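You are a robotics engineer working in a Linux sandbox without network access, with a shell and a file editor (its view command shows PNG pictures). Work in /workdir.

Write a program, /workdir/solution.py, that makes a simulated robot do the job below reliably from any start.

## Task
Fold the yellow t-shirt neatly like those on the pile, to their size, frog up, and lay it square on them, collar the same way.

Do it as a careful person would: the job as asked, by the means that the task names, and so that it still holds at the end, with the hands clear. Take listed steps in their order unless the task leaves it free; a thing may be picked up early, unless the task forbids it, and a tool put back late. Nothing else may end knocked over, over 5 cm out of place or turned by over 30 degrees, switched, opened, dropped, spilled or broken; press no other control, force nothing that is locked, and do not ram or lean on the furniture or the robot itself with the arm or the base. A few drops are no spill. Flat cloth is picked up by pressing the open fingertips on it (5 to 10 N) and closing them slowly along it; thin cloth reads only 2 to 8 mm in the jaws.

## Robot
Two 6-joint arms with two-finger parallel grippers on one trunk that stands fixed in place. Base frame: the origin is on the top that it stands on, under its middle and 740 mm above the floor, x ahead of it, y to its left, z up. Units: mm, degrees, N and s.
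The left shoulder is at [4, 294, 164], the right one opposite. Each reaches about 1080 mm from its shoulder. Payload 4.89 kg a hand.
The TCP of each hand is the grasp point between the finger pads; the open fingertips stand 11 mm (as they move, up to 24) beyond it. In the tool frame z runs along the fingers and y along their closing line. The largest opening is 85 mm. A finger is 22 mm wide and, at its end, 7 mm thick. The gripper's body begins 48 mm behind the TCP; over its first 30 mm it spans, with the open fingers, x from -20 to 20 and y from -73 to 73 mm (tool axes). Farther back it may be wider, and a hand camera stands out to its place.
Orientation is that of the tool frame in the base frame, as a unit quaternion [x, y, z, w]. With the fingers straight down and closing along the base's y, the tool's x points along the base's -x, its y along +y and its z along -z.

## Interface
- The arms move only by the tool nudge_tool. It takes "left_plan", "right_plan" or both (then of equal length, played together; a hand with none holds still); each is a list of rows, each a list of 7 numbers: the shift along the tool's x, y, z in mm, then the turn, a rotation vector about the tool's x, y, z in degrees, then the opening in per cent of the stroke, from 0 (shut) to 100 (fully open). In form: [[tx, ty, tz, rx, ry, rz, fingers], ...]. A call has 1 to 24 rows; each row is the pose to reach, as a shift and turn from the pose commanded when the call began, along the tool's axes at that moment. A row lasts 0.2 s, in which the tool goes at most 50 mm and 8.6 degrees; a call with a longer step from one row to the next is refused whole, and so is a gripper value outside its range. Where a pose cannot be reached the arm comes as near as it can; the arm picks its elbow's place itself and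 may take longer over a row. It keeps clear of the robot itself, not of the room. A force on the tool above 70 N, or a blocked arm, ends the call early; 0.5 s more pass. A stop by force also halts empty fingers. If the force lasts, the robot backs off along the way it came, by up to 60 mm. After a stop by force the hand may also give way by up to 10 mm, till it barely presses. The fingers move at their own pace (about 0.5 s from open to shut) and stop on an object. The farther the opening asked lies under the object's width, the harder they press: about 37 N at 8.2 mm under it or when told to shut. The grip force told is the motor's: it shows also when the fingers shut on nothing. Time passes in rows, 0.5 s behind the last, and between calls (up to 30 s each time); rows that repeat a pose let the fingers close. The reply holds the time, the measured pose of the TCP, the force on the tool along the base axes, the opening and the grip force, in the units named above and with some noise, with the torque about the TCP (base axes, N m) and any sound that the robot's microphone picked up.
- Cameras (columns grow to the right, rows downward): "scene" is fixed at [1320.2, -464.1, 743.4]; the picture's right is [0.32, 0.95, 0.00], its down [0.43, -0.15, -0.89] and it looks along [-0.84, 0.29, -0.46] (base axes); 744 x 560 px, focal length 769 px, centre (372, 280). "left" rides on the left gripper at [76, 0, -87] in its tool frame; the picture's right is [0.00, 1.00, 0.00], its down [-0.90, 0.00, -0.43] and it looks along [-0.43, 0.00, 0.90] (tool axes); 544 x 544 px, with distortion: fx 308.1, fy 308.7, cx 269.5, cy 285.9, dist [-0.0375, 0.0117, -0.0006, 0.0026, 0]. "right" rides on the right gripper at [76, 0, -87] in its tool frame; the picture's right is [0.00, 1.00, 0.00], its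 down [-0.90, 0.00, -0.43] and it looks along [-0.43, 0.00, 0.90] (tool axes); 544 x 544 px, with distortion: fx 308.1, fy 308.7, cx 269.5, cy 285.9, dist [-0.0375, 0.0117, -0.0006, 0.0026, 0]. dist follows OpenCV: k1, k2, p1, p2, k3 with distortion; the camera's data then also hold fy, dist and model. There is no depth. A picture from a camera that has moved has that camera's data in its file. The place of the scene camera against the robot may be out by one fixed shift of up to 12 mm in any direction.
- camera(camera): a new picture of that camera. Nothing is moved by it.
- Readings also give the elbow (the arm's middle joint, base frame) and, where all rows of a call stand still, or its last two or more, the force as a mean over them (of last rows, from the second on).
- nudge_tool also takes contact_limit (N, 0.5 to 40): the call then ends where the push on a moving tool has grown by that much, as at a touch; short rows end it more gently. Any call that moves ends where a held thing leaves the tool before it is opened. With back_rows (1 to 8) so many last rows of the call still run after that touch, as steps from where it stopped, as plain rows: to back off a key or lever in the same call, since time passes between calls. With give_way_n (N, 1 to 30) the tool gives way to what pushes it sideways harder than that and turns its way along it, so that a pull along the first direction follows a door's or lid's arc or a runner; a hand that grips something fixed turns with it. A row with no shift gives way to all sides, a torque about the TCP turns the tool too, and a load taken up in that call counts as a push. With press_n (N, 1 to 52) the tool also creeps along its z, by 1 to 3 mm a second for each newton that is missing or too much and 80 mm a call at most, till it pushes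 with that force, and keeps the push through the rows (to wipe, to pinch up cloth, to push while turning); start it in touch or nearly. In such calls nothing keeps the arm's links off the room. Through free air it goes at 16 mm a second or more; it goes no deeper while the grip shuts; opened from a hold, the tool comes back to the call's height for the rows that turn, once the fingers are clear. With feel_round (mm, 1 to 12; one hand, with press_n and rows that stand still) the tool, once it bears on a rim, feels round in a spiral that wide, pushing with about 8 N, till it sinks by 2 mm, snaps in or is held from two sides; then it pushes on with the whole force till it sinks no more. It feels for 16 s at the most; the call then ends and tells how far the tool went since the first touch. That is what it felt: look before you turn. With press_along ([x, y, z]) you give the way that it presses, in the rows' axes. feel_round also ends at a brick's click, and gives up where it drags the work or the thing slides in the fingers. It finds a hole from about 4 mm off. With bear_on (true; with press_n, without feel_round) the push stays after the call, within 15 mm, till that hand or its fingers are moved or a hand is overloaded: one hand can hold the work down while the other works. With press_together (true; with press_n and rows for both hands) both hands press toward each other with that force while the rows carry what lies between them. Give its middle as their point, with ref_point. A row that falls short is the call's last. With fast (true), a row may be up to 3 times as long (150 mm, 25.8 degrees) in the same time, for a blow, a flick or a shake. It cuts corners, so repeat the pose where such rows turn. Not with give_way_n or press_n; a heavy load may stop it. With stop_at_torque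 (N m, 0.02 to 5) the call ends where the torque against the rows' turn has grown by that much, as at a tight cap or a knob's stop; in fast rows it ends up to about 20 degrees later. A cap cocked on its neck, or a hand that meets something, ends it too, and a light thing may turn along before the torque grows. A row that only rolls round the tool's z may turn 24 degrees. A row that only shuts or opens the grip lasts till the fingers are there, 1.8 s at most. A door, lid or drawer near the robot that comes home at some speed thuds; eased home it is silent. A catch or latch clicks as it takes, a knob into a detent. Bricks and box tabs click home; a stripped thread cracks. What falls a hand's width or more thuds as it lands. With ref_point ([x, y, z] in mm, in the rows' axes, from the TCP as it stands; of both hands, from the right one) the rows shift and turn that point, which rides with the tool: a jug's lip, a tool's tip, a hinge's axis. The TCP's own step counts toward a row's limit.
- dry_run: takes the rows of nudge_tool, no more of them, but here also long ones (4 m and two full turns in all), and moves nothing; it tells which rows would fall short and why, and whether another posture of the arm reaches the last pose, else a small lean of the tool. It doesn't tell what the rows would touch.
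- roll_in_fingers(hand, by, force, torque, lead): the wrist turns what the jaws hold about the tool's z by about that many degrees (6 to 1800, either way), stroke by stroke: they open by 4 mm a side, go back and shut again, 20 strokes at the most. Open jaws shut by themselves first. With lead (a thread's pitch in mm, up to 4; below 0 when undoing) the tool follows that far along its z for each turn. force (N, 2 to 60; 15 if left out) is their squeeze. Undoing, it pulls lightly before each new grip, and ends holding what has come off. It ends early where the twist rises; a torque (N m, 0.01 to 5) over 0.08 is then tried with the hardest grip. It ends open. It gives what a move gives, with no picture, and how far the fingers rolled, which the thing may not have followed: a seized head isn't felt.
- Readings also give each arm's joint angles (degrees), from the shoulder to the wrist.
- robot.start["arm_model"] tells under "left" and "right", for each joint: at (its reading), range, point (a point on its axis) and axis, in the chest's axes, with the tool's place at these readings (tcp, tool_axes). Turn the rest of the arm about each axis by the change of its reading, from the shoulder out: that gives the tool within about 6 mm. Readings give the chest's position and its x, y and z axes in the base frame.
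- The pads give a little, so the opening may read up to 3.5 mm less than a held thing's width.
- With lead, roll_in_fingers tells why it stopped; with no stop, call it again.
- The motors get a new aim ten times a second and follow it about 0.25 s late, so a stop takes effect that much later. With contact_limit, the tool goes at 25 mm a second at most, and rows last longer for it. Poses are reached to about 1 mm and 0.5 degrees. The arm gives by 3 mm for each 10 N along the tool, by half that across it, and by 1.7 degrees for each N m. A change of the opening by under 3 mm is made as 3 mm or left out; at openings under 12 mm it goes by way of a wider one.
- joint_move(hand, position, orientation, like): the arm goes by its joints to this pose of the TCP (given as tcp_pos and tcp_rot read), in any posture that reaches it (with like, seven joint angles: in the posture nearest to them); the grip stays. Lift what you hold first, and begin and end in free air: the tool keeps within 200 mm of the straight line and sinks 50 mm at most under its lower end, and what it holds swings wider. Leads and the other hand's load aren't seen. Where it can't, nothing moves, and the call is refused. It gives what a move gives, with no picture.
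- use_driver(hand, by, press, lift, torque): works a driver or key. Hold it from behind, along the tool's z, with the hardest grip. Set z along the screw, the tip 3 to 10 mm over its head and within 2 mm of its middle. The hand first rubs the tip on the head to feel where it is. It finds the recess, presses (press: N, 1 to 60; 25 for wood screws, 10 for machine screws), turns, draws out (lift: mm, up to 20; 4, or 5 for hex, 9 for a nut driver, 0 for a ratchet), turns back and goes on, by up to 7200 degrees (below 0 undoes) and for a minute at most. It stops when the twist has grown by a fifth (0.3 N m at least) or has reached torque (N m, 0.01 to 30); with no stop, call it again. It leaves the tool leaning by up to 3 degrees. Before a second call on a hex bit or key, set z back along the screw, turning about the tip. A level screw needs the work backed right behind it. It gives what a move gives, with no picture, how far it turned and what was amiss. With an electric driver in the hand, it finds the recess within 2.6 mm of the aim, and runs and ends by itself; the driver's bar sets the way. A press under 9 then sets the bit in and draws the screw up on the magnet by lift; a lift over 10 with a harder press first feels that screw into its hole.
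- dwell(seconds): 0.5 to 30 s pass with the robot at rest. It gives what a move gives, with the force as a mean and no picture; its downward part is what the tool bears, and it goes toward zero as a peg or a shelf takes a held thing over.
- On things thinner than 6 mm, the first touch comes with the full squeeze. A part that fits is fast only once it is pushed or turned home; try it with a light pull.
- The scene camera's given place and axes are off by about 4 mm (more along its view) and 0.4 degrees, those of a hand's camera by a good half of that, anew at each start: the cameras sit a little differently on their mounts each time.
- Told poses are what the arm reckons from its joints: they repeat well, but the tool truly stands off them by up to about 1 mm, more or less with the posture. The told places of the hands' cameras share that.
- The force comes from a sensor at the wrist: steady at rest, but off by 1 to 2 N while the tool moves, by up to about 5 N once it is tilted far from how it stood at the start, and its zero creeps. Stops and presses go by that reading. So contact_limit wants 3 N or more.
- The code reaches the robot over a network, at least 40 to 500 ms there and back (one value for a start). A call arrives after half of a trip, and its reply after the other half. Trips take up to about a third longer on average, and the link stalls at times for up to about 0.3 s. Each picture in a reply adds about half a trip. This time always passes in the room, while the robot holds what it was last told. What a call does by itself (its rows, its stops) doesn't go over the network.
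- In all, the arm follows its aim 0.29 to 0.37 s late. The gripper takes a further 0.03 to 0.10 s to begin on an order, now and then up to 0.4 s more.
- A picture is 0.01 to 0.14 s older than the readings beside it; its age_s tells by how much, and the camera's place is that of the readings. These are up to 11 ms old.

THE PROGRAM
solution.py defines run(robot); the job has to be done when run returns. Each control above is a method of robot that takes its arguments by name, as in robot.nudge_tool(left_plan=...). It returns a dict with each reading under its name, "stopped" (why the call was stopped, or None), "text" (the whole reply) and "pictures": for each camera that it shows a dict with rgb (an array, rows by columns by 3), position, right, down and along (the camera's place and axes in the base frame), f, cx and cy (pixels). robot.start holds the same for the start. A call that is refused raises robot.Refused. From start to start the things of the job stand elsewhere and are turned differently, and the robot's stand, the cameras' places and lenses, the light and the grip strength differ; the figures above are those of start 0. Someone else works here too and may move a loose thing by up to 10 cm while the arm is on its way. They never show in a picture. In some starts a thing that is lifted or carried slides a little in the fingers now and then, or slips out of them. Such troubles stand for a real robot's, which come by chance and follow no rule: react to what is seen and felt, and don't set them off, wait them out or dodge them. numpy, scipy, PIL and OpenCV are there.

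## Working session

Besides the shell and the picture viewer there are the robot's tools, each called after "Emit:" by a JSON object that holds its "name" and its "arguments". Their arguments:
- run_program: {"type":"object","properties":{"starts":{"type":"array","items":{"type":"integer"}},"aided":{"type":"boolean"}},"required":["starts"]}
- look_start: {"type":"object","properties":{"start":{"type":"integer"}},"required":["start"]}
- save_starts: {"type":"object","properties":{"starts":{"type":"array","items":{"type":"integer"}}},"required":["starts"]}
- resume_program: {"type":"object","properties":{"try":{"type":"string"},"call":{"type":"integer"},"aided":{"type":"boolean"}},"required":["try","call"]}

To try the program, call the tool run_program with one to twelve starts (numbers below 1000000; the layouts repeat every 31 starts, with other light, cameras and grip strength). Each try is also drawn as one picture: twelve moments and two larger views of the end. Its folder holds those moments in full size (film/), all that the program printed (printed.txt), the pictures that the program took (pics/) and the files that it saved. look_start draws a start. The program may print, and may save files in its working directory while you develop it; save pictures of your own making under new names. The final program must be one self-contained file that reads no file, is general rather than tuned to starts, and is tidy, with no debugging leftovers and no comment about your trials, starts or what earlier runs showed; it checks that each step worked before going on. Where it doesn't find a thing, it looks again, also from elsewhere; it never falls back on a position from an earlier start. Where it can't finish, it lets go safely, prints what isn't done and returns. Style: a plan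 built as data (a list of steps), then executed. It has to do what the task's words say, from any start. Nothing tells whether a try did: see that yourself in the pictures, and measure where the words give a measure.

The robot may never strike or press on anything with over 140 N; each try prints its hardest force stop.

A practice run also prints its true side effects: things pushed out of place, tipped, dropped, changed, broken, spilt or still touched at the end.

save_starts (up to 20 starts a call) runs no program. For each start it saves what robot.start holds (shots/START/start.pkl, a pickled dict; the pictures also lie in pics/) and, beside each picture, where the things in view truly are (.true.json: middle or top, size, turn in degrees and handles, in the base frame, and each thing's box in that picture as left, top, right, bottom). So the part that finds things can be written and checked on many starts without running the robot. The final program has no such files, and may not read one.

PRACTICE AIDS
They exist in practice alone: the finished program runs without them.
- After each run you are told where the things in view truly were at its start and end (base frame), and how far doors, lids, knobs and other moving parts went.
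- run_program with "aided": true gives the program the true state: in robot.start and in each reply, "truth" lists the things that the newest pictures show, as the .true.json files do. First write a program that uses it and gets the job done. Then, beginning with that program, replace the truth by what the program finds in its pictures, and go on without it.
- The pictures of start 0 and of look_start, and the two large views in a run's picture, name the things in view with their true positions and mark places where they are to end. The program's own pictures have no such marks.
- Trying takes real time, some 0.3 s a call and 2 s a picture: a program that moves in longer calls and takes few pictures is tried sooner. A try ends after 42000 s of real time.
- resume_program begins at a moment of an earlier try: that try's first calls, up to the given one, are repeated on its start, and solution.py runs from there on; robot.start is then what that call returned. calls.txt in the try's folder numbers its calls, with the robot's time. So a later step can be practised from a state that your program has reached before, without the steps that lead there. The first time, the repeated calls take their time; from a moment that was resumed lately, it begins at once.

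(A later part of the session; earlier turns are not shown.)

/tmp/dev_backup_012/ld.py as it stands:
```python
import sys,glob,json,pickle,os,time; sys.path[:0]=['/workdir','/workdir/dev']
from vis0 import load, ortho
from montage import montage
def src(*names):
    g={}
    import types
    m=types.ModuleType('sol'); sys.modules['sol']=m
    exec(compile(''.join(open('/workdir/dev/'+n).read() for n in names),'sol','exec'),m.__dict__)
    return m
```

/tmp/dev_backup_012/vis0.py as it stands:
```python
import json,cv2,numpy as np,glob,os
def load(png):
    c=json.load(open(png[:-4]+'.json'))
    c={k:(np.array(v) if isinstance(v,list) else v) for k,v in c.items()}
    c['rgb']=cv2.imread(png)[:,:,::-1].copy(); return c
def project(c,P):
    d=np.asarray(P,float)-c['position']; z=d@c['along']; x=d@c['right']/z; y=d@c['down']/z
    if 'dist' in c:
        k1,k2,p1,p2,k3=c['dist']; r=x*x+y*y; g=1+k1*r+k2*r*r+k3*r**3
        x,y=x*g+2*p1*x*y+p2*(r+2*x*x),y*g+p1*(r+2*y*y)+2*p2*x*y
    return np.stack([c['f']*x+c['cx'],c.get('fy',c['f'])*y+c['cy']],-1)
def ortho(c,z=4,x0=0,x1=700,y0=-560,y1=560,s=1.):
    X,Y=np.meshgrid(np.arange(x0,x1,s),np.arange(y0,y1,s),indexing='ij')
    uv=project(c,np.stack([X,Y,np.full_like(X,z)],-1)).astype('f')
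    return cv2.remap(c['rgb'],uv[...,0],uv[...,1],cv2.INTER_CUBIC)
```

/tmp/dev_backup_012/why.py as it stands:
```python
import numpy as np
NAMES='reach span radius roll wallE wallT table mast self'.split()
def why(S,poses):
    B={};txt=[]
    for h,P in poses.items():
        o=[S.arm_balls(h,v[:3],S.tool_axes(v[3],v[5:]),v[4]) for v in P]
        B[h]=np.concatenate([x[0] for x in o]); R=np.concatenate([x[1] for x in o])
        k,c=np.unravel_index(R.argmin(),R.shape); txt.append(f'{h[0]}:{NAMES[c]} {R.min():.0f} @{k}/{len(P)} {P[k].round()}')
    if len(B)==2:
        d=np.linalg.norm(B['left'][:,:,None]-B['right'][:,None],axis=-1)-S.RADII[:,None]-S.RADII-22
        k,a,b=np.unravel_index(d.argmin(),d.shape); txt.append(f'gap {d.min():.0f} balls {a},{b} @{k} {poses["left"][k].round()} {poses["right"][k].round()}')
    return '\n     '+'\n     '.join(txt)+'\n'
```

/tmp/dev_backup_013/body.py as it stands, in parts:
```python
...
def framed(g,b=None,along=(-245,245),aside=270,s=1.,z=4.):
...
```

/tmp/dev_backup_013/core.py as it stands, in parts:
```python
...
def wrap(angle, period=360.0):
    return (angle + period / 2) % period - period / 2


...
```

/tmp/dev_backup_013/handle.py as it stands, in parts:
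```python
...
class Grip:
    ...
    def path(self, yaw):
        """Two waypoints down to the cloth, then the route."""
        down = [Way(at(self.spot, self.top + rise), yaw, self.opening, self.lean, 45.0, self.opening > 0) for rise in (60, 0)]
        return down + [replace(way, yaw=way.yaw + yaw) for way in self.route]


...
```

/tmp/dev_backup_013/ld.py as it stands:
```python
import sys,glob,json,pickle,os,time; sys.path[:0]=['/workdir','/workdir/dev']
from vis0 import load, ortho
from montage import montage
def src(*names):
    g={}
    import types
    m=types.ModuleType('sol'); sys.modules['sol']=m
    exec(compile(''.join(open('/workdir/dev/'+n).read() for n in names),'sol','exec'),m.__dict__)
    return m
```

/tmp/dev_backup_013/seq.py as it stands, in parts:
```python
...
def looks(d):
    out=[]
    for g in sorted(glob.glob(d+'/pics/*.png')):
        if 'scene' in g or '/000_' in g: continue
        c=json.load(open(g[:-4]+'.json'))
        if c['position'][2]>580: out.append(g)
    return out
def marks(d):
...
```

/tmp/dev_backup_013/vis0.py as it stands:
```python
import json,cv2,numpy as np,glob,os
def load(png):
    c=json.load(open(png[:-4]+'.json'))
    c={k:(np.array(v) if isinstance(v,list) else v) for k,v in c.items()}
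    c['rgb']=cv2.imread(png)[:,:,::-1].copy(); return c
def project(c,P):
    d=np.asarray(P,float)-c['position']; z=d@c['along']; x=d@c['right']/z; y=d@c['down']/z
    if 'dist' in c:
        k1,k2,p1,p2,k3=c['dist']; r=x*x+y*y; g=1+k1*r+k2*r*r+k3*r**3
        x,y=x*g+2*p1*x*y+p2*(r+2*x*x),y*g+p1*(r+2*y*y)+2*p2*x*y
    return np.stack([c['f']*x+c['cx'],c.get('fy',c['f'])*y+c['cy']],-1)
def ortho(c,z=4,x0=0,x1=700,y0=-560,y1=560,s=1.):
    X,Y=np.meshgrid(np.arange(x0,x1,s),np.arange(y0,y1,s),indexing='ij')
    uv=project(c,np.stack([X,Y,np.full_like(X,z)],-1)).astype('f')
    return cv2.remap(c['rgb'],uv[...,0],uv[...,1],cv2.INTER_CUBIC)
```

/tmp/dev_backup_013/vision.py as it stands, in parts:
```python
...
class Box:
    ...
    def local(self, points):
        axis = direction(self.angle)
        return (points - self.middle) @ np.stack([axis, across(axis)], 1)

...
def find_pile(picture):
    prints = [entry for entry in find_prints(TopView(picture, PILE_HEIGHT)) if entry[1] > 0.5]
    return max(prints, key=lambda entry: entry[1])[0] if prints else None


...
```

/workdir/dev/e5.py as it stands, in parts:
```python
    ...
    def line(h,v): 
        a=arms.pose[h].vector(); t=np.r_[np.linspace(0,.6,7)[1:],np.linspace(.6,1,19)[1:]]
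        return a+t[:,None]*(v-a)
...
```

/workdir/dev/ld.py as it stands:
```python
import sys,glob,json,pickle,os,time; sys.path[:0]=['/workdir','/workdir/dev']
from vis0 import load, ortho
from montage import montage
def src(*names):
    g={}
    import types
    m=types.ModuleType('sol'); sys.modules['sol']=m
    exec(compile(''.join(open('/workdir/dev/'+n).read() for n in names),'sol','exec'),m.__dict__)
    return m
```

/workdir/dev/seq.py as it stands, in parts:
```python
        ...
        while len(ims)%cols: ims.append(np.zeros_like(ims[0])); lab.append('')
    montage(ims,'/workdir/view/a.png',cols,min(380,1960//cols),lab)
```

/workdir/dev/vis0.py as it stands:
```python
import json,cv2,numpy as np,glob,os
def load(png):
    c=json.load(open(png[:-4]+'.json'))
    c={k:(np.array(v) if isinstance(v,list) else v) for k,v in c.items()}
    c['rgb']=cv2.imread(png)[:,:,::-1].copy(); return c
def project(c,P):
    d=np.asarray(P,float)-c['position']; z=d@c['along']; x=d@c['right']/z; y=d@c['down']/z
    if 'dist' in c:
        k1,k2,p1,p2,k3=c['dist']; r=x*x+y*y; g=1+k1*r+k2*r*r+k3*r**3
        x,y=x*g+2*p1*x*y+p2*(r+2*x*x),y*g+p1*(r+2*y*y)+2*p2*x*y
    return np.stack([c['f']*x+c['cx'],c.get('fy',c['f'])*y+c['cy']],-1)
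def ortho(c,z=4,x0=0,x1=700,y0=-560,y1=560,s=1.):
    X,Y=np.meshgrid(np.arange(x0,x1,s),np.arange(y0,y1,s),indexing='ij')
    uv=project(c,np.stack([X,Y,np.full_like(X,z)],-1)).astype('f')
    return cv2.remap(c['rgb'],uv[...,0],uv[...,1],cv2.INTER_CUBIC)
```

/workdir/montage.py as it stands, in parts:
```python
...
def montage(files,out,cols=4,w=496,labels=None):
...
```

```bash
cd /workdir; head -16 runs/012_start27/log.txt | cut -c1-420; python3 - <<'E'
import sys; sys.path.insert(0,'dev')
from ld import *
from vis0 import project
import numpy as np, cv2
c=load('runs/012_start27/pics/091_scene.png')
a=np.array([463.5,-45.9]); b=np.array([444.4,-178.2]); m=(a+b)/2; u=(a-b)/np.linalg.norm(a-b); n=np.array([u[1],-u[0]])
ims=[]
for off,sl in ((5,0),(5,-0.12)):
    Z,U=np.meshgrid(np.arange(300,0,-.5),np.arange(-150,150,.5),indexing='ij')
    P=np.dstack([m+U[...,None]*u+(off+sl*(236-Z))[...,None]*n,Z])
    uv=project(c,P).astype('f'); im=cv2.remap(c['rgb'],uv[...,0],uv[...,1],cv2.INTER_CUBIC)[:,:,::-1].copy()
    for z in range(40,300,20):
        cv2.line(im,(0,int((300-z)*2)),(60,int((300-z)*2)),(255,0,0),1); cv2.putText(im,str(z),(62,int((300-z)*2)+4),0,.45,(255,0,0))
    ims.append(im)
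cv2.imwrite('view/a.png',np.hstack(ims))
E
```

```text
wall 1798447829.3133411
#1 t=150.7 (+1.5) real=4 rows=1  
      left tip [487.6 269.6 397.7] yaw 0 lean [11.7 -0.2] F [-0.1, -0.5, 0.2] w 84.9 gf 0.1
      right tip [ 491.8 -150.6  543.1] yaw 0 lean [11.8  0.1] F [-0.2, 0.2, -1.4] w 84.9 gf 0.1
#2 pic left {"centre": [499.0, -117.0, 13.0], "corners": [[389.0, -198.0, 20.0], [592.0, -226.0, 13.0], [622.0, -53.0, 8.0], [416.0, -10.0, 14.0]], "top_z": 39.0, "own_corners": [[582.0, -165.0, 14.0], [588.0, -102.0, 13.0], [516.0, -68.0, 9.0], [519.0, -120.0, 31.0]], "lies_open": 0.29, "neck": [618.0, -137.0, 2.0]}
#3 pic right {"centre": [499.0, -117.0, 13.0], "corners": [[389.0, -198.0, 20.0], [592.0, -226.0, 13.0], [622.0, -53.0, 8.0], [416.0, -10.0, 14.0]], "top_z": 39.0, "own_corners": [[582.0, -165.0, 14.0], [588.0, -102.0, 13.0], [516.0, -68.0, 9.0], [519.0, -120.0, 31.0]], "lies_open": 0.29, "neck": [618.0, -137.0, 2.0]}
STEP pile
packet -26.33910016215209 207.75730934865524 (np.float64(95.59101474556817), np.float64(-88.54549900882539)) 160.5964095108073
take 1 room 13 {'left': (array([591.3, -67.3]), -99), 'right': (array([ 572.6, -198. ]), 81)}
#4 t=157.5 (+6.8) real=26 rows=16  
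      left tip [592.7 -65.8  11.1] yaw -100 lean [ 9.6 -1.5] F [-0.2, 0.1, 0.7] w 49.9 gf 0.0
      right tip [ 575.3 -197.9   15.5] yaw 80 lean [  6.3 -21.4] F [-1.1, 0.2, -0.3] w 49.9 gf 0.0
#5 t=160.1 (+2.6) real=84 rows=4 {'press_n': 7.0} 
      left tip [591.8 -66.6   5.5] yaw -100 lean [ 9.6 -1.5] F [-1.4, -1.0, 16.0] w 8.4 gf 20.4
      right tip [ 574.6 -194.3    8.8] yaw 81 lean [  6.4 -21.6] F [-3.0, 0.9, 14.5] w 7.8 gf 39.9
#6 t=163.4 (+3.3) real=133 rows=11  
```

View /workdir/view/a.png

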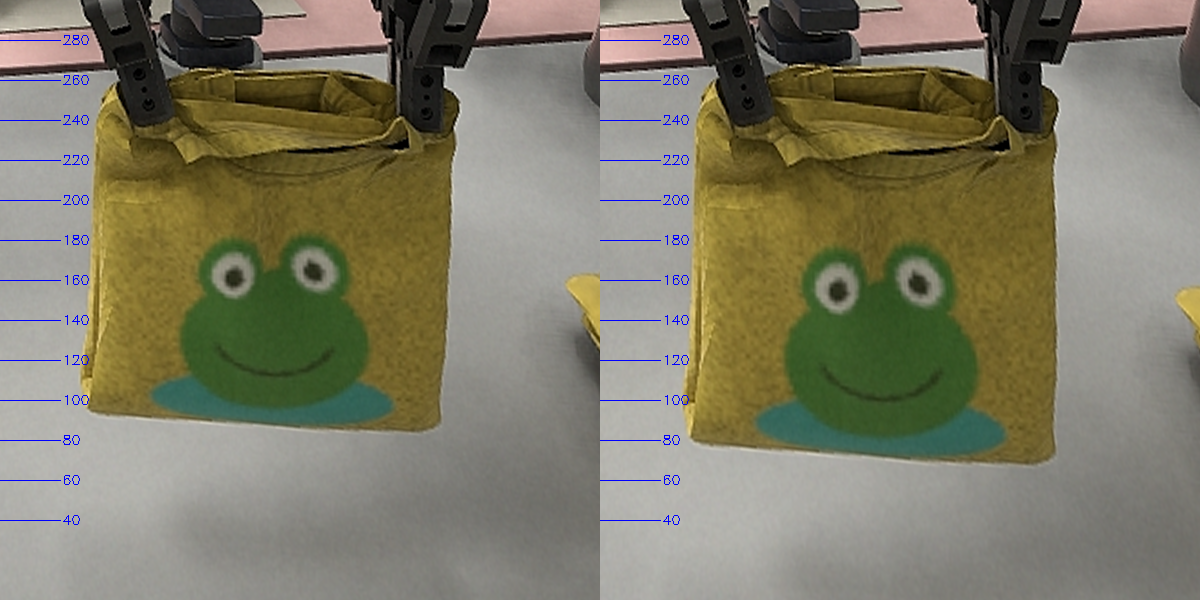

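```bash
cd /workdir; cat dev/body.py | head -40; for s in 31 34 38 40 48 51 53 57; do echo $s $(grep -E "pic (right|left)" runs/013_start$s/log.txt | grep -o '"top_z": [0-9]*' | cut -d' ' -f2 | uniq | tr '\n' ' '); done
```

```text
# body.py cols run:pic ... : ortho in the shirt's own frame
import sys; sys.path.insert(0,'/workdir/dev')
from ld import *
from vis0 import project
import numpy as np, cv2
S=src('core.py','vision.py')
def framed(g,b=None,along=(-245,245),aside=270,s=1.,z=4.):
    c=load(g)
    if b is None:
        v=S.TopView(c,4.); b=[x for x in (S.find_body(m)[0] for m in S.pieces(v.cloth,30000)) if x]
        b=b[0] if b else None
    if b is None: return np.zeros((100,100,3),'u1'),None
    A,B=np.meshgrid(np.arange(along[1],along[0],-s),np.arange(aside,-aside,-s),indexing='ij')
    P=b.point(A,B); uv=project(c,np.dstack([P,np.full_like(A,z)])).astype('f')
    return cv2.remap(c['rgb'],uv[...,0],uv[...,1],cv2.INTER_CUBIC)[:,:,::-1].copy(),b
if __name__=='__main__':
    ims=[];lab=[]
    for a in sys.argv[2:]:
        d,n=a.split(':'); g=glob.glob(f'runs/{d}/pics/{int(n):03d}_*.png')[0]
        ims.append(framed(g)[0]); lab.append(a)
    montage(ims,'view/a.png',int(sys.argv[1]),min(540,1960//int(sys.argv[1])),lab)
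31 73 48 36 44 29 38 49 48 84 80
34 73 49 35 32 24 41 46 53 90
38 73 50 31 40 59 28 39 31 36 44 37 93
40 73 56 31 42 40 44 96 89
48 73 42 29 31 38 41 58 69 98
51 73 56 25 29 28 30 33 32
53 73 41 44 31 33 28 50 49 53 123
57 73 60 38 33 32 58 55 45
```

```bash
cd /workdir; cat > dev/steps.py <<'E'
# steps.py runs... : shirt-frame views before side 1, side 2, hem fold, transfer (last occurrence)
import sys,re; sys.path.insert(0,'/workdir/dev')
from body import *
import seq
ims=[];lab=[]
for d in sys.argv[1:]:
    L=seq.looks(d); M=seq.marks(d); b=None; row=[]
    for key in ('first side','second side','the hem up','turn the'):
        G=[g for g in L if key in M.get(g,dict(t=''))['t']]
        if not G: row.append((np.zeros((490,540,3),'u1'),'')); continue
        if b is None: im,b=framed(G[0])
        else: im,_=framed(G[0],b)
        if b is not None:
            for x,y,yaw in M[G[0]]['g']:
                h=19.5*np.array([-np.sin(np.radians(yaw)),np.cos(np.radians(yaw))]); P=lambda q:(int(270-b.local(q)[1]),int(245-b.local(q)[0]))
                cv2.line(im,P([x,y]-h),P([x,y]+h),(255,0,0),1)
        row.append((im,d.split('start')[1]+'/'+os.path.basename(G[0])[:3]))
    for im,l in row: ims.append(im[:,20:-20] if im.shape[1]>200 else im); lab.append(l)
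cols=8 if len(ims)>12 else 4
montage(ims,'view/a.png',cols,1960//cols,lab)
E
python3 dev/steps.py runs/013_start31 runs/013_start34 runs/013_start40
```

```text
(no output)
```

View /workdir/view/a.png

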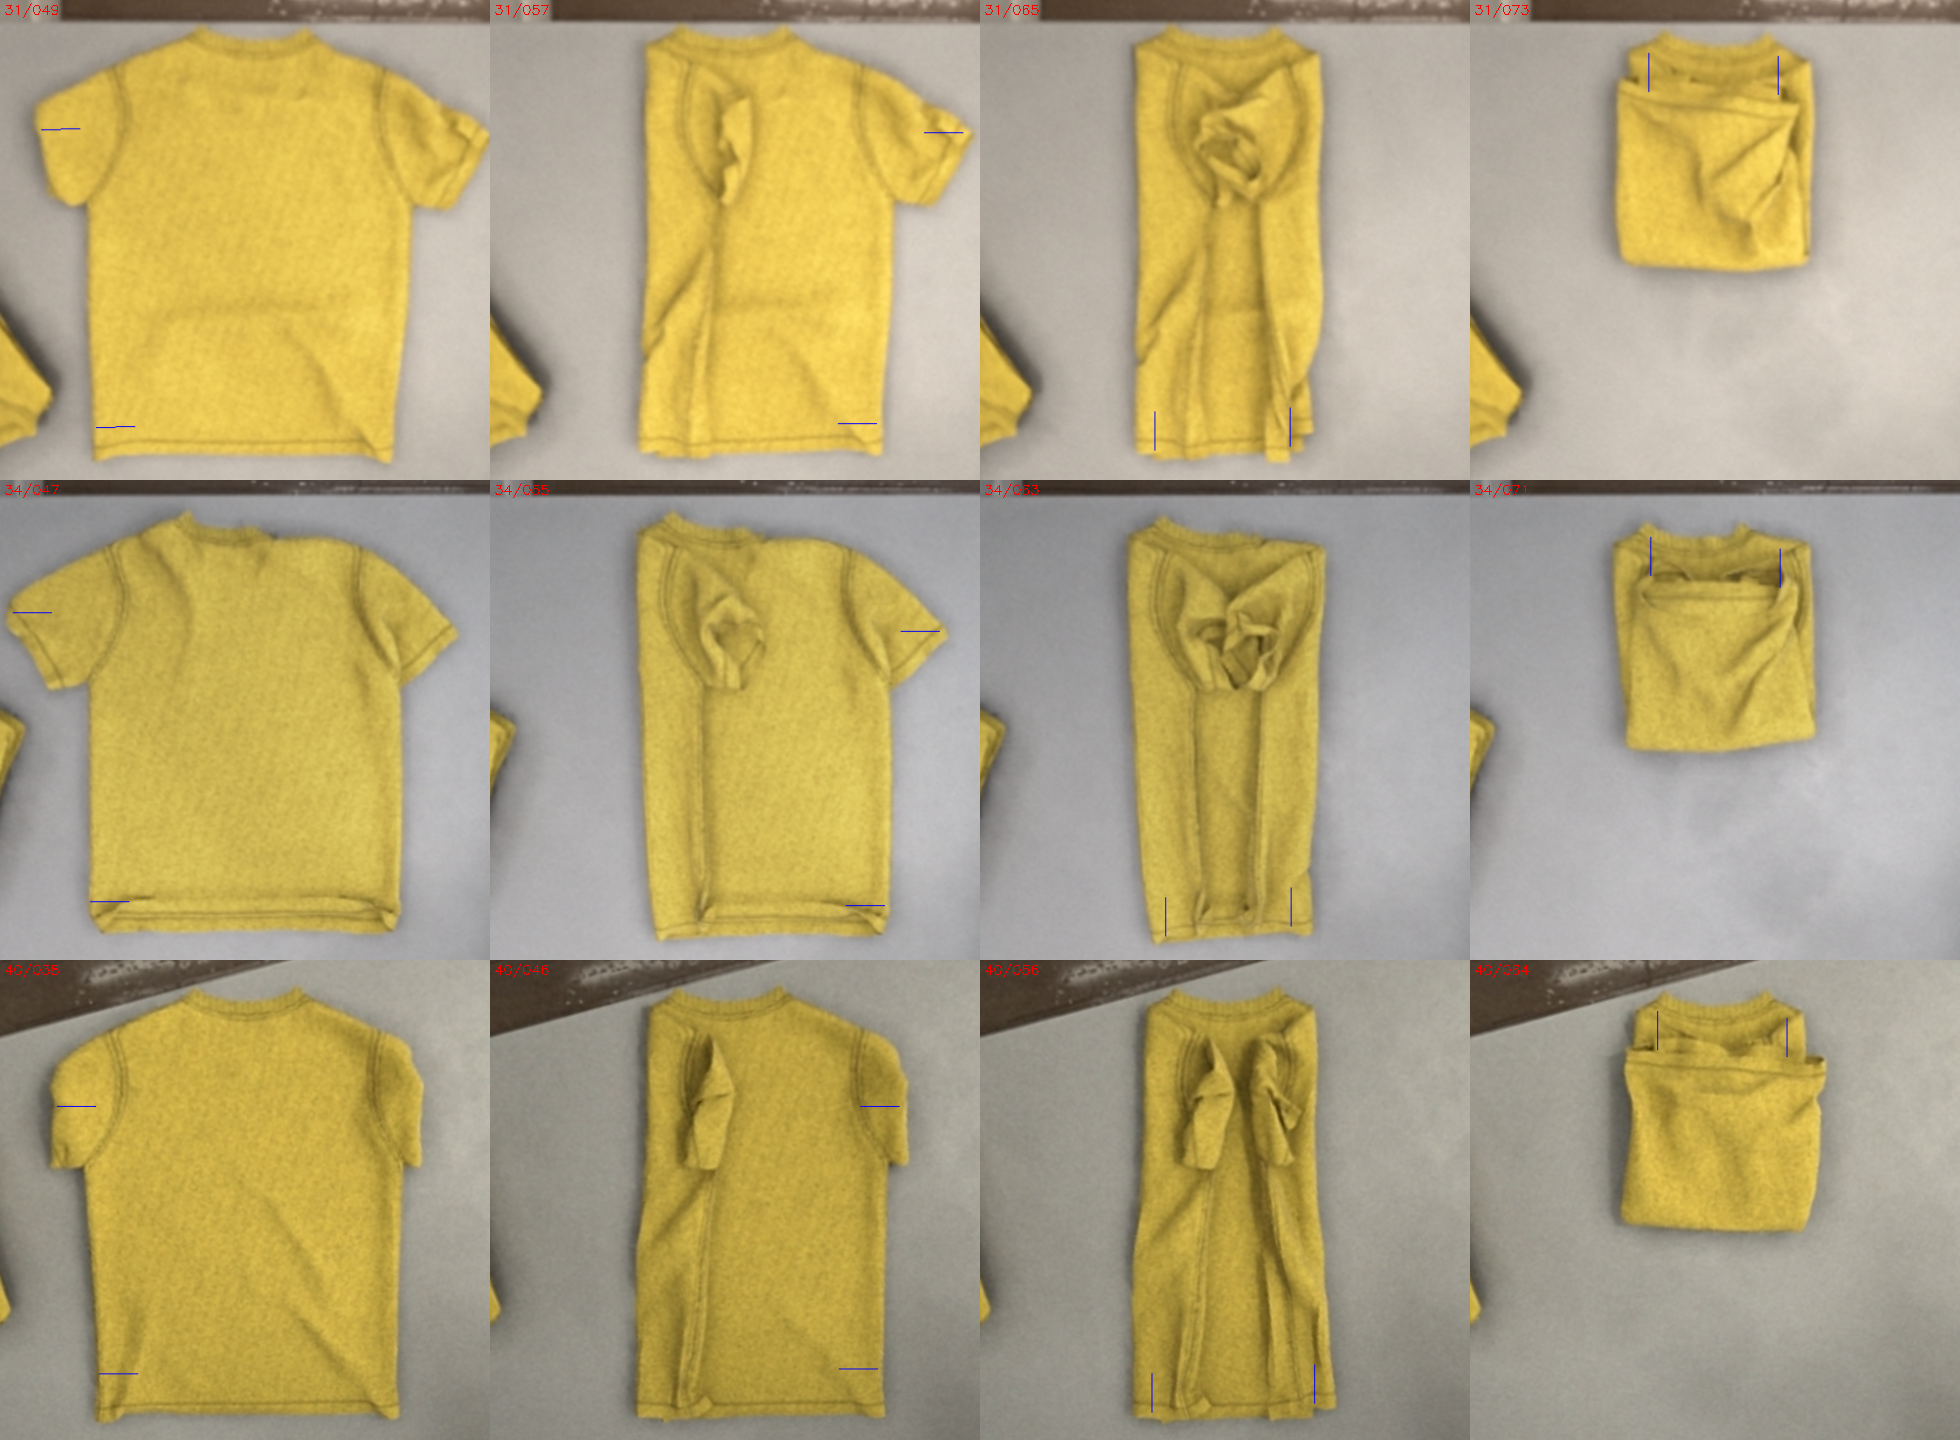

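```bash
cd /workdir; grep -h -i -m3 "out of reach" -r runs/014_start53/*.txt runs/015_start0/*.txt | cut -c1-900; cat dev/why.py; cat dev/ld.py
```

```text
right hand out of reach, approached as far as the arm can: row 8 (row 8: the arm would meet the robot's body; short by 8.0 mm and 1.0 degrees)
dict_keys(['stopped', 'text', 't', 'left_tcp_pos', 'left_tcp_rot', 'left_force', 'left_ft_torque', 'left_gripper_width', 'left_finger_force', 'left_joint angles', 'left_elbow', 'right_tcp_pos', 'right_tcp_rot', 'right_force', 'right_ft_torque', 'right_gripper_width', 'right_finger_force', 'right_joint angles', 'right_elbow', 'right hand out of reach, approached as far as the arm can', "left joints allow a turn about the tool's z of", "right joints allow a turn about the tool's z of", 'chest position', 'chest axes', 'truth', 'pictures'])
import numpy as np
NAMES='reach span radius roll wallE wallT table mast self'.split()
def why(S,poses,er):
    B={};txt=[]
    for h,P in poses.items():
        o=[S.arm_balls(h,v[:3],S.tool_axes(v[3],v[5:]),v[4],er[h]) for v in P]
        B[h]=np.concatenate([x[0] for x in o]); R=np.concatenate([x[1] for x in o])
        k,c=np.unravel_index(R.argmin(),R.shape); txt.append(f'{h[0]}:{NAMES[c]} {R.min():.0f} @{k}/{len(P)} {P[k].round()}')
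    if len(B)==2:
        d=np.linalg.norm(B['left'][:,:,None]-B['right'][:,None],axis=-1)-S.RADII[:,None]-S.RADII-22
        k,a,b=np.unravel_index(d.argmin(),d.shape); txt.append(f'gap {d.min():.0f} balls {a},{b} @{k} {poses["left"][k].round()} {poses["right"][k].round()}')
    return '\n     '+'\n     '.join(txt)+'\n'
import sys,glob,json,pickle,os,time; sys.path[:0]=['/workdir','/workdir/dev']
from vis0 import load, ortho
from montage import montage
def src(*names):
    g={}
    import types
    m=types.ModuleType('sol'); sys.modules['sol']=m
    exec(compile(''.join(open('/workdir/dev/'+n).read() for n in names),'sol','exec'),m.__dict__)
    return m
```

```bash
cd /workdir; python3 - <<'E'
import glob,re,collections
R=collections.defaultdict(list)
for f in sorted(glob.glob('runs/*/log.txt')):
    L=open(f).read().split('\n'); w={}
    for i,l in enumerate(L):
        m=re.match(r'\s+(left|right) tip.* w ([\d.]+)',l)
        if 'press_n' in l and l.startswith('#'):
            d=re.search(r'\(\+([\d.]+)\) real=(\d+) rows=(\d+)',l)
            hs=[re.match(r'\s+(left|right)',x)[1] for x in L[i+1:i+3] if re.match(r'\s+(left|right)',x)]
            if d and hs: R[(round(max(w.get(h,0) for h in hs)/4)*4,int(d[3]),float(d[1])>4)].append((float(d[1]),int(d[2])))
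        if m: w[m[1]]=float(m[2])
for k,v in sorted(R.items()): print(k,len(v),'t',min(x[0] for x in v),max(x[0] for x in v),'real',min(x[1] for x in v),max(x[1] for x in v))
E
grep -h -i "refus\|timed\|too long" runs/*/log.txt runs/*/printed.txt | cut -c1-250 | sort | uniq -c | sort -rn | head
```

```text
(32, 4, False) 69 t 1.6 3.5 real 39 167
(32, 4, True) 80 t 6.2 6.9 real 203 560
(32, 5, False) 11 t 1.9 3.8 real 62 206
(32, 5, True) 29 t 6.4 7.0 real 222 430
(36, 2, False) 9 t 1.1 3.3 real 24 134
(36, 7, True) 1 t 4.4 4.4 real 216 216
(40, 2, False) 17 t 1.1 3.2 real 19 115
(40, 2, True) 2 t 5.8 6.1 real 208 306
(40, 7, False) 3 t 3.4 3.9 real 81 152
(40, 7, True) 15 t 4.1 13.9 real 115 496
(44, 4, False) 1 t 2.4 2.4 real 171 171
(48, 4, False) 8 t 2.1 2.6 real 47 180
(48, 5, False) 2 t 2.3 2.6 real 61 146
(52, 4, False) 1 t 2.5 2.5 real 76 76
(56, 4, False) 1 t 2.5 2.5 real 66 66
      4 Refused: the controller broke the call off; the robot may have moved
      4 END Refused('the controller broke the call off; the robot may have moved')
```

```bash
cd /workdir; python3 - <<'E'
import glob,re,collections,numpy as np
R=collections.defaultdict(list)
for f in sorted(glob.glob('runs/00[6-9]*/log.txt')+glob.glob('runs/01[0-3]*/log.txt')):
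    L=open(f).read().split('\n'); step=''
    for i,l in enumerate(L):
        if l.startswith('STEP'): step=l[5:16]
        if l.startswith('MOVE'): step=l[5:]
        if 'press_n' in l and l.startswith('#'):
            d=re.search(r'\(\+([\d.]+)\) real=(\d+) rows=(\d+)',l)
            for x in L[i+1:i+3]:
                m=re.match(r'\s+(left|right) tip.* F \[(.*)\] w ([\d.]+)',x)
                if m and d: R[(step,float(d[1])>4)].append((float(m[2].split(',')[2]),float(m[3])))
for k,v in sorted(R.items()):
    v=np.array(v); print(k,len(v),'F',np.percentile(v[:,0],[0,10,50,90,100]).round(0),'w',np.percentile(v[:,1],[0,10,50,90,100]).round(1),'empty',(v[:,1]<.9).sum())
E
```

```text
('', False) 50 F [-0.  0.  6.  8. 15.] w [ 0.   0.   3.6 38.3 38.4] empty 12
('', True) 32 F [2. 6. 7. 7. 8.] w [0.  0.  3.6 5.6 7.2] empty 5
('deepest', False) 6 F [6. 6. 8. 9. 9.] w [1.6 2.2 3.2 4.2 4.8] empty 0
('deepest', True) 22 F [6. 6. 7. 8. 8.] w [1.9 3.3 4.5 6.3 7.6] empty 0
('ends', False) 26 F [ 5.  6.  8. 10. 20.] w [1.6 2.  4.  5.4 6. ] empty 0
('ends', True) 42 F [ 5.  6.  7.  8. 10.] w [1.6 3.2 4.6 7.2 8.1] empty 0
('fold in the', False) 31 F [ 3.  6. 10. 13. 25.] w [1.7 2.4 4.1 6.1 7.6] empty 0
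('fold the he', False) 16 F [ 2.  3.  6. 10. 12.] w [0.5 1.9 3.6 5.4 6.5] empty 1
('half', False) 4 F [ 5.  5.  6.  9. 10.] w [2.5 2.6 3.2 4.4 4.7] empty 0
('half', True) 6 F [6. 6. 7. 7. 8.] w [2.7 3.  4.6 4.8 4.8] empty 0
('hem', False) 28 F [ 2.  4.  7. 17. 47.] w [1.9 2.1 3.2 4.4 4.8] empty 0
('hem', True) 78 F [ 4.  6.  7.  8. 22.] w [1.6 2.4 4.  4.8 6.8] empty 0
('one', False) 12 F [6. 6. 8. 8. 8.] w [1.9 3.6 4.4 4.8 5.2] empty 0
('one', True) 18 F [6. 7. 7. 8. 8.] w [1.9 3.4 4.6 6.  6.5] empty 0
('pile', False) 12 F [ 5.  7. 12. 19. 20.] w [0.  1.9 4.2 8.1 8.4] empty 1
('shoulders', False) 12 F [2. 6. 7. 8. 9.] w [0.  1.6 2.8 3.2 4. ] empty 1
('shoulders', True) 16 F [2. 6. 7. 8. 9.] w [1.9 2.3 3.6 4.  4.1] empty 0
('side -1', False) 4 F [0. 1. 6. 8. 8.] w [0.  0.7 2.7 3.1 3.1] empty 1
('side -1', True) 10 F [6. 6. 7. 8. 8.] w [2.7 3.2 4.  5.1 5.2] empty 0
('side 1', False) 4 F [6. 6. 7. 9. 9.] w [2.7 3.  3.8 4.2 4.3] empty 0
('side 1', True) 8 F [ 5.  6.  7. 11. 15.] w [2.3 2.4 3.  4.4 4.4] empty 0
('turn the sh', False) 14 F [ 3.  3. 11. 18. 19.] w [0.  1.7 5.3 7.3 8.2] empty 1
```

```bash
cd /workdir; for s in 31 34 38 40 48 53; do echo == $s; grep -A7 "^packet" runs/013_start$s/log.txt | grep -A2 -E "^packet|press_n" | grep -E "^packet|tip.*gf [1-9]" | cut -c1-150; done; grep -h "^pile" runs/013_*/log.txt; python3 - <<'E'
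import sys; sys.path.insert(0,'dev')
from ld import *
import numpy as np
S=src('core.py','vision.py')
for d in sorted(glob.glob('runs/013_*')+glob.glob('runs/008_*')):
    P=[]
    for g in sorted(glob.glob(d+'/pics/*.png')):
        if 'scene' in g or '/000_' in g: continue
        c=load(g)
        if 480<c['position'][2]<580:
            p=S.find_pile(c)
            if p: P.append([*p.middle,p.angle%360 if abs(S.wrap(p.angle))>90 else S.wrap(p.angle)])
    if P: P=np.array(P); print(d,len(P),P[0].round(),'range',np.ptp(P,axis=0).round())
E
```

```text
== 31
packet -26.07400883592932 212.11399707680002 1.50705293323211 168.6880059127293 46.0
      left tip [591.2  49.2   5. ] yaw -89 lean [10.3  0.1] F [-1.5, -0.6, 17.9] w 8.2 gf 43.6
      right tip [590.7 -78.9   6.6] yaw 91 lean [  9.9 -20.2] F [-1.6, 0.1, 9.0] w 7.3 gf 19.5
== 34
packet -29.481704479402126 198.52854044400328 -0.238432444492247 164.01024492340548 46.0
      left tip [583.4  30.8   3.9] yaw -90 lean [9.7 5.3] F [0.7, 0.6, 13.0] w 2.4 gf 35.0
      right tip [572.2 -96.7   7.3] yaw 90 lean [ 10.  -14.9] F [-1.3, 0.8, 14.7] w 6.5 gf 21.8
== 38
packet -20.17002701306683 216.66154726785217 6.199238516719532 164.26240133964458 48.56917294127442
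      left tip [511.2 -25.6   5.3] yaw -91 lean [10.2  5.2] F [-1.3, 0.3, 13.3] w 6.4 gf 17.2
      right tip [ 524.5 -155.3    7.7] yaw 89 lean [ 10. -15.] F [-0.4, -0.7, 3.6] w 0.0 gf 23.5
packet -24.882113308695438 216.66154726785217 9.611445562823768 157.05031504401592 57.993345532531634
      left tip [512.6 -21.4   4.6] yaw -91 lean [10.2  0.2] F [-2.6, -1.2, 16.6] w 7.2 gf 30.1
      right tip [ 509.9 -150.8   10.4] yaw 89 lean [  9.9 -19.9] F [-1.7, -0.7, 8.7] w 3.5 gf 32.7
== 40
packet -28.869152834571807 211.53239789513833 -7.412532266614157 170.6613786881764 48.240172041533754
      left tip [ 597.4 -142.4    5.7] yaw -106 lean [ 9.5 -2.4] F [-2.5, 0.8, 18.4] w 4.9 gf 27.1
      right tip [ 556.7 -266.9    7.2] yaw 75 lean [  4.4 -21.7] F [-1.5, -0.4, 5.8] w 3.4 gf 34.8
== 48
packet -18.568667205968673 206.96134472187538 -4.091776191855537 153.53001192784404 46.0
      left tip [286.1 126.5   6.3] yaw -82 lean [-10.4  -1.1] F [-0.1, -0.1, 9.1] w 5.7 gf 22.0
      right tip [296.7  -3.8   6.8] yaw 98 lean [ -7.4 -21.1] F [0.3, 0.3, 3.3] w 3.2 gf 30.3
== 53
packet -23.55243433666776 204.32172456341237 -8.02288334964721 158.37415890008015 46.0
      left tip [253.6 151.4   6.7] yaw -90 lean [-11.4   0.4] F [1.8, 0.5, 19.3] w 6.8 gf 17.6
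      right tip [240.6  21.    9.1] yaw 90 lean [-10.4 -20.1] F [0.2, -0.9, 2.7] w 1.4 gf 30.3
pile Box(middle=array([303.5, 284.4]), angle=-144.68603871946158, length=214.0, width=182.0) edge 643.0
pile Box(middle=array([ 156.9, -186.9]), angle=1.6525394645864058, length=214.0, width=182.0) edge 703.0
pile Box(middle=array([ 317.5, -329. ]), angle=-17.710075345773337, length=214.0, width=182.0) edge 705.0
pile Box(middle=array([348.1, 296.4]), angle=160.4192384246711, length=214.0, width=182.0) edge 647.0
pile Box(middle=array([219.1, 208.1]), angle=153.91603050196954, length=214.0, width=182.0) edge 547.0
pile Box(middle=array([462.4, 182.7]), angle=-180.925758647391, length=214.0, width=182.0) edge 643.0
pile Box(middle=array([429.1, 216.4]), angle=-148.72352436333506, length=214.0, width=182.0) edge 643.0
pile Box(middle=array([ 269.3, -216.7]), angle=12.531328375514853, length=214.0, width=182.0) edge 703.0
pile Box(middle=array([272.6, 256.7]), angle=-163.9013766492542, length=214.0, width=182.0) edge 545.0
pile Box(middle=array([ 324.3, -307.1]), angle=-31.06331756109852, length=214.0, width=182.0) edge 701.0
pile Box(middle=array([337.5, 169.7]), angle=-158.03973638178456, length=214.0, width=182.0) edge 543.0
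pile Box(middle=array([ 280. , -312.7]), angle=20.94624240482461, length=214.0, width=182.0) edge 705.0
runs/008_start0 12 [308. 284. 215.] range [2. 1. 1.]
runs/008_start1 8 [ 164. -181.   10.] range [2. 7. 9.]
runs/008_start10 9 [423. 321. 200.] range [1. 2. 2.]
runs/008_start15 10 [ 283. -210.   25.] range [2. 1. 1.]
runs/008_start18 2 [420. 316. 194.] range [0. 2. 1.]
runs/008_start21 9 [ 292. -323.  -31.] range [2. 2. 1.]
runs/008_start22 18 [ 327. -312.  -30.] range [2. 2. 2.]
runs/008_start26 12 [332. 169. 203.] range [1. 2. 2.]
runs/008_start27 10 [415. 204. 166.] range [1. 1. 1.]
runs/008_start3 13 [343. 297. 161.] range [1. 1. 1.]
runs/008_start5 12 [376. 275. 176.] range [0. 2. 2.]
runs/008_start6 9 [283. 311. 203.] range [1. 2. 1.]
runs/013_start31 11 [303. 284. 215.] range [14.  9.  4.]
runs/013_start32 11 [ 157. -187.    2.] range [1. 1. 1.]
runs/013_start33 11 [ 317. -329.  -18.] range [1. 2. 1.]
runs/013_start34 10 [348. 296. 160.] range [ 9.  4. 19.]
runs/013_start38 14 [219. 208. 154.] range [2. 2. 1.]
runs/013_start40 9 [462. 183. 179.] range [16.  5.  3.]
runs/013_start44 6 [429. 216. 211.] range [1. 1. 1.]
runs/013_start48 10 [ 269. -217.   13.] range [7. 5. 2.]
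runs/013_start51 12 [273. 257. 196.] range [2. 1. 1.]
runs/013_start53 10 [ 324. -307.  -31.] range [1. 1. 2.]
runs/013_start57 11 [338. 170. 202.] range [1. 2. 1.]
runs/013_start61 11 [ 280. -313.   21.] range [3. 2. 1.]
```

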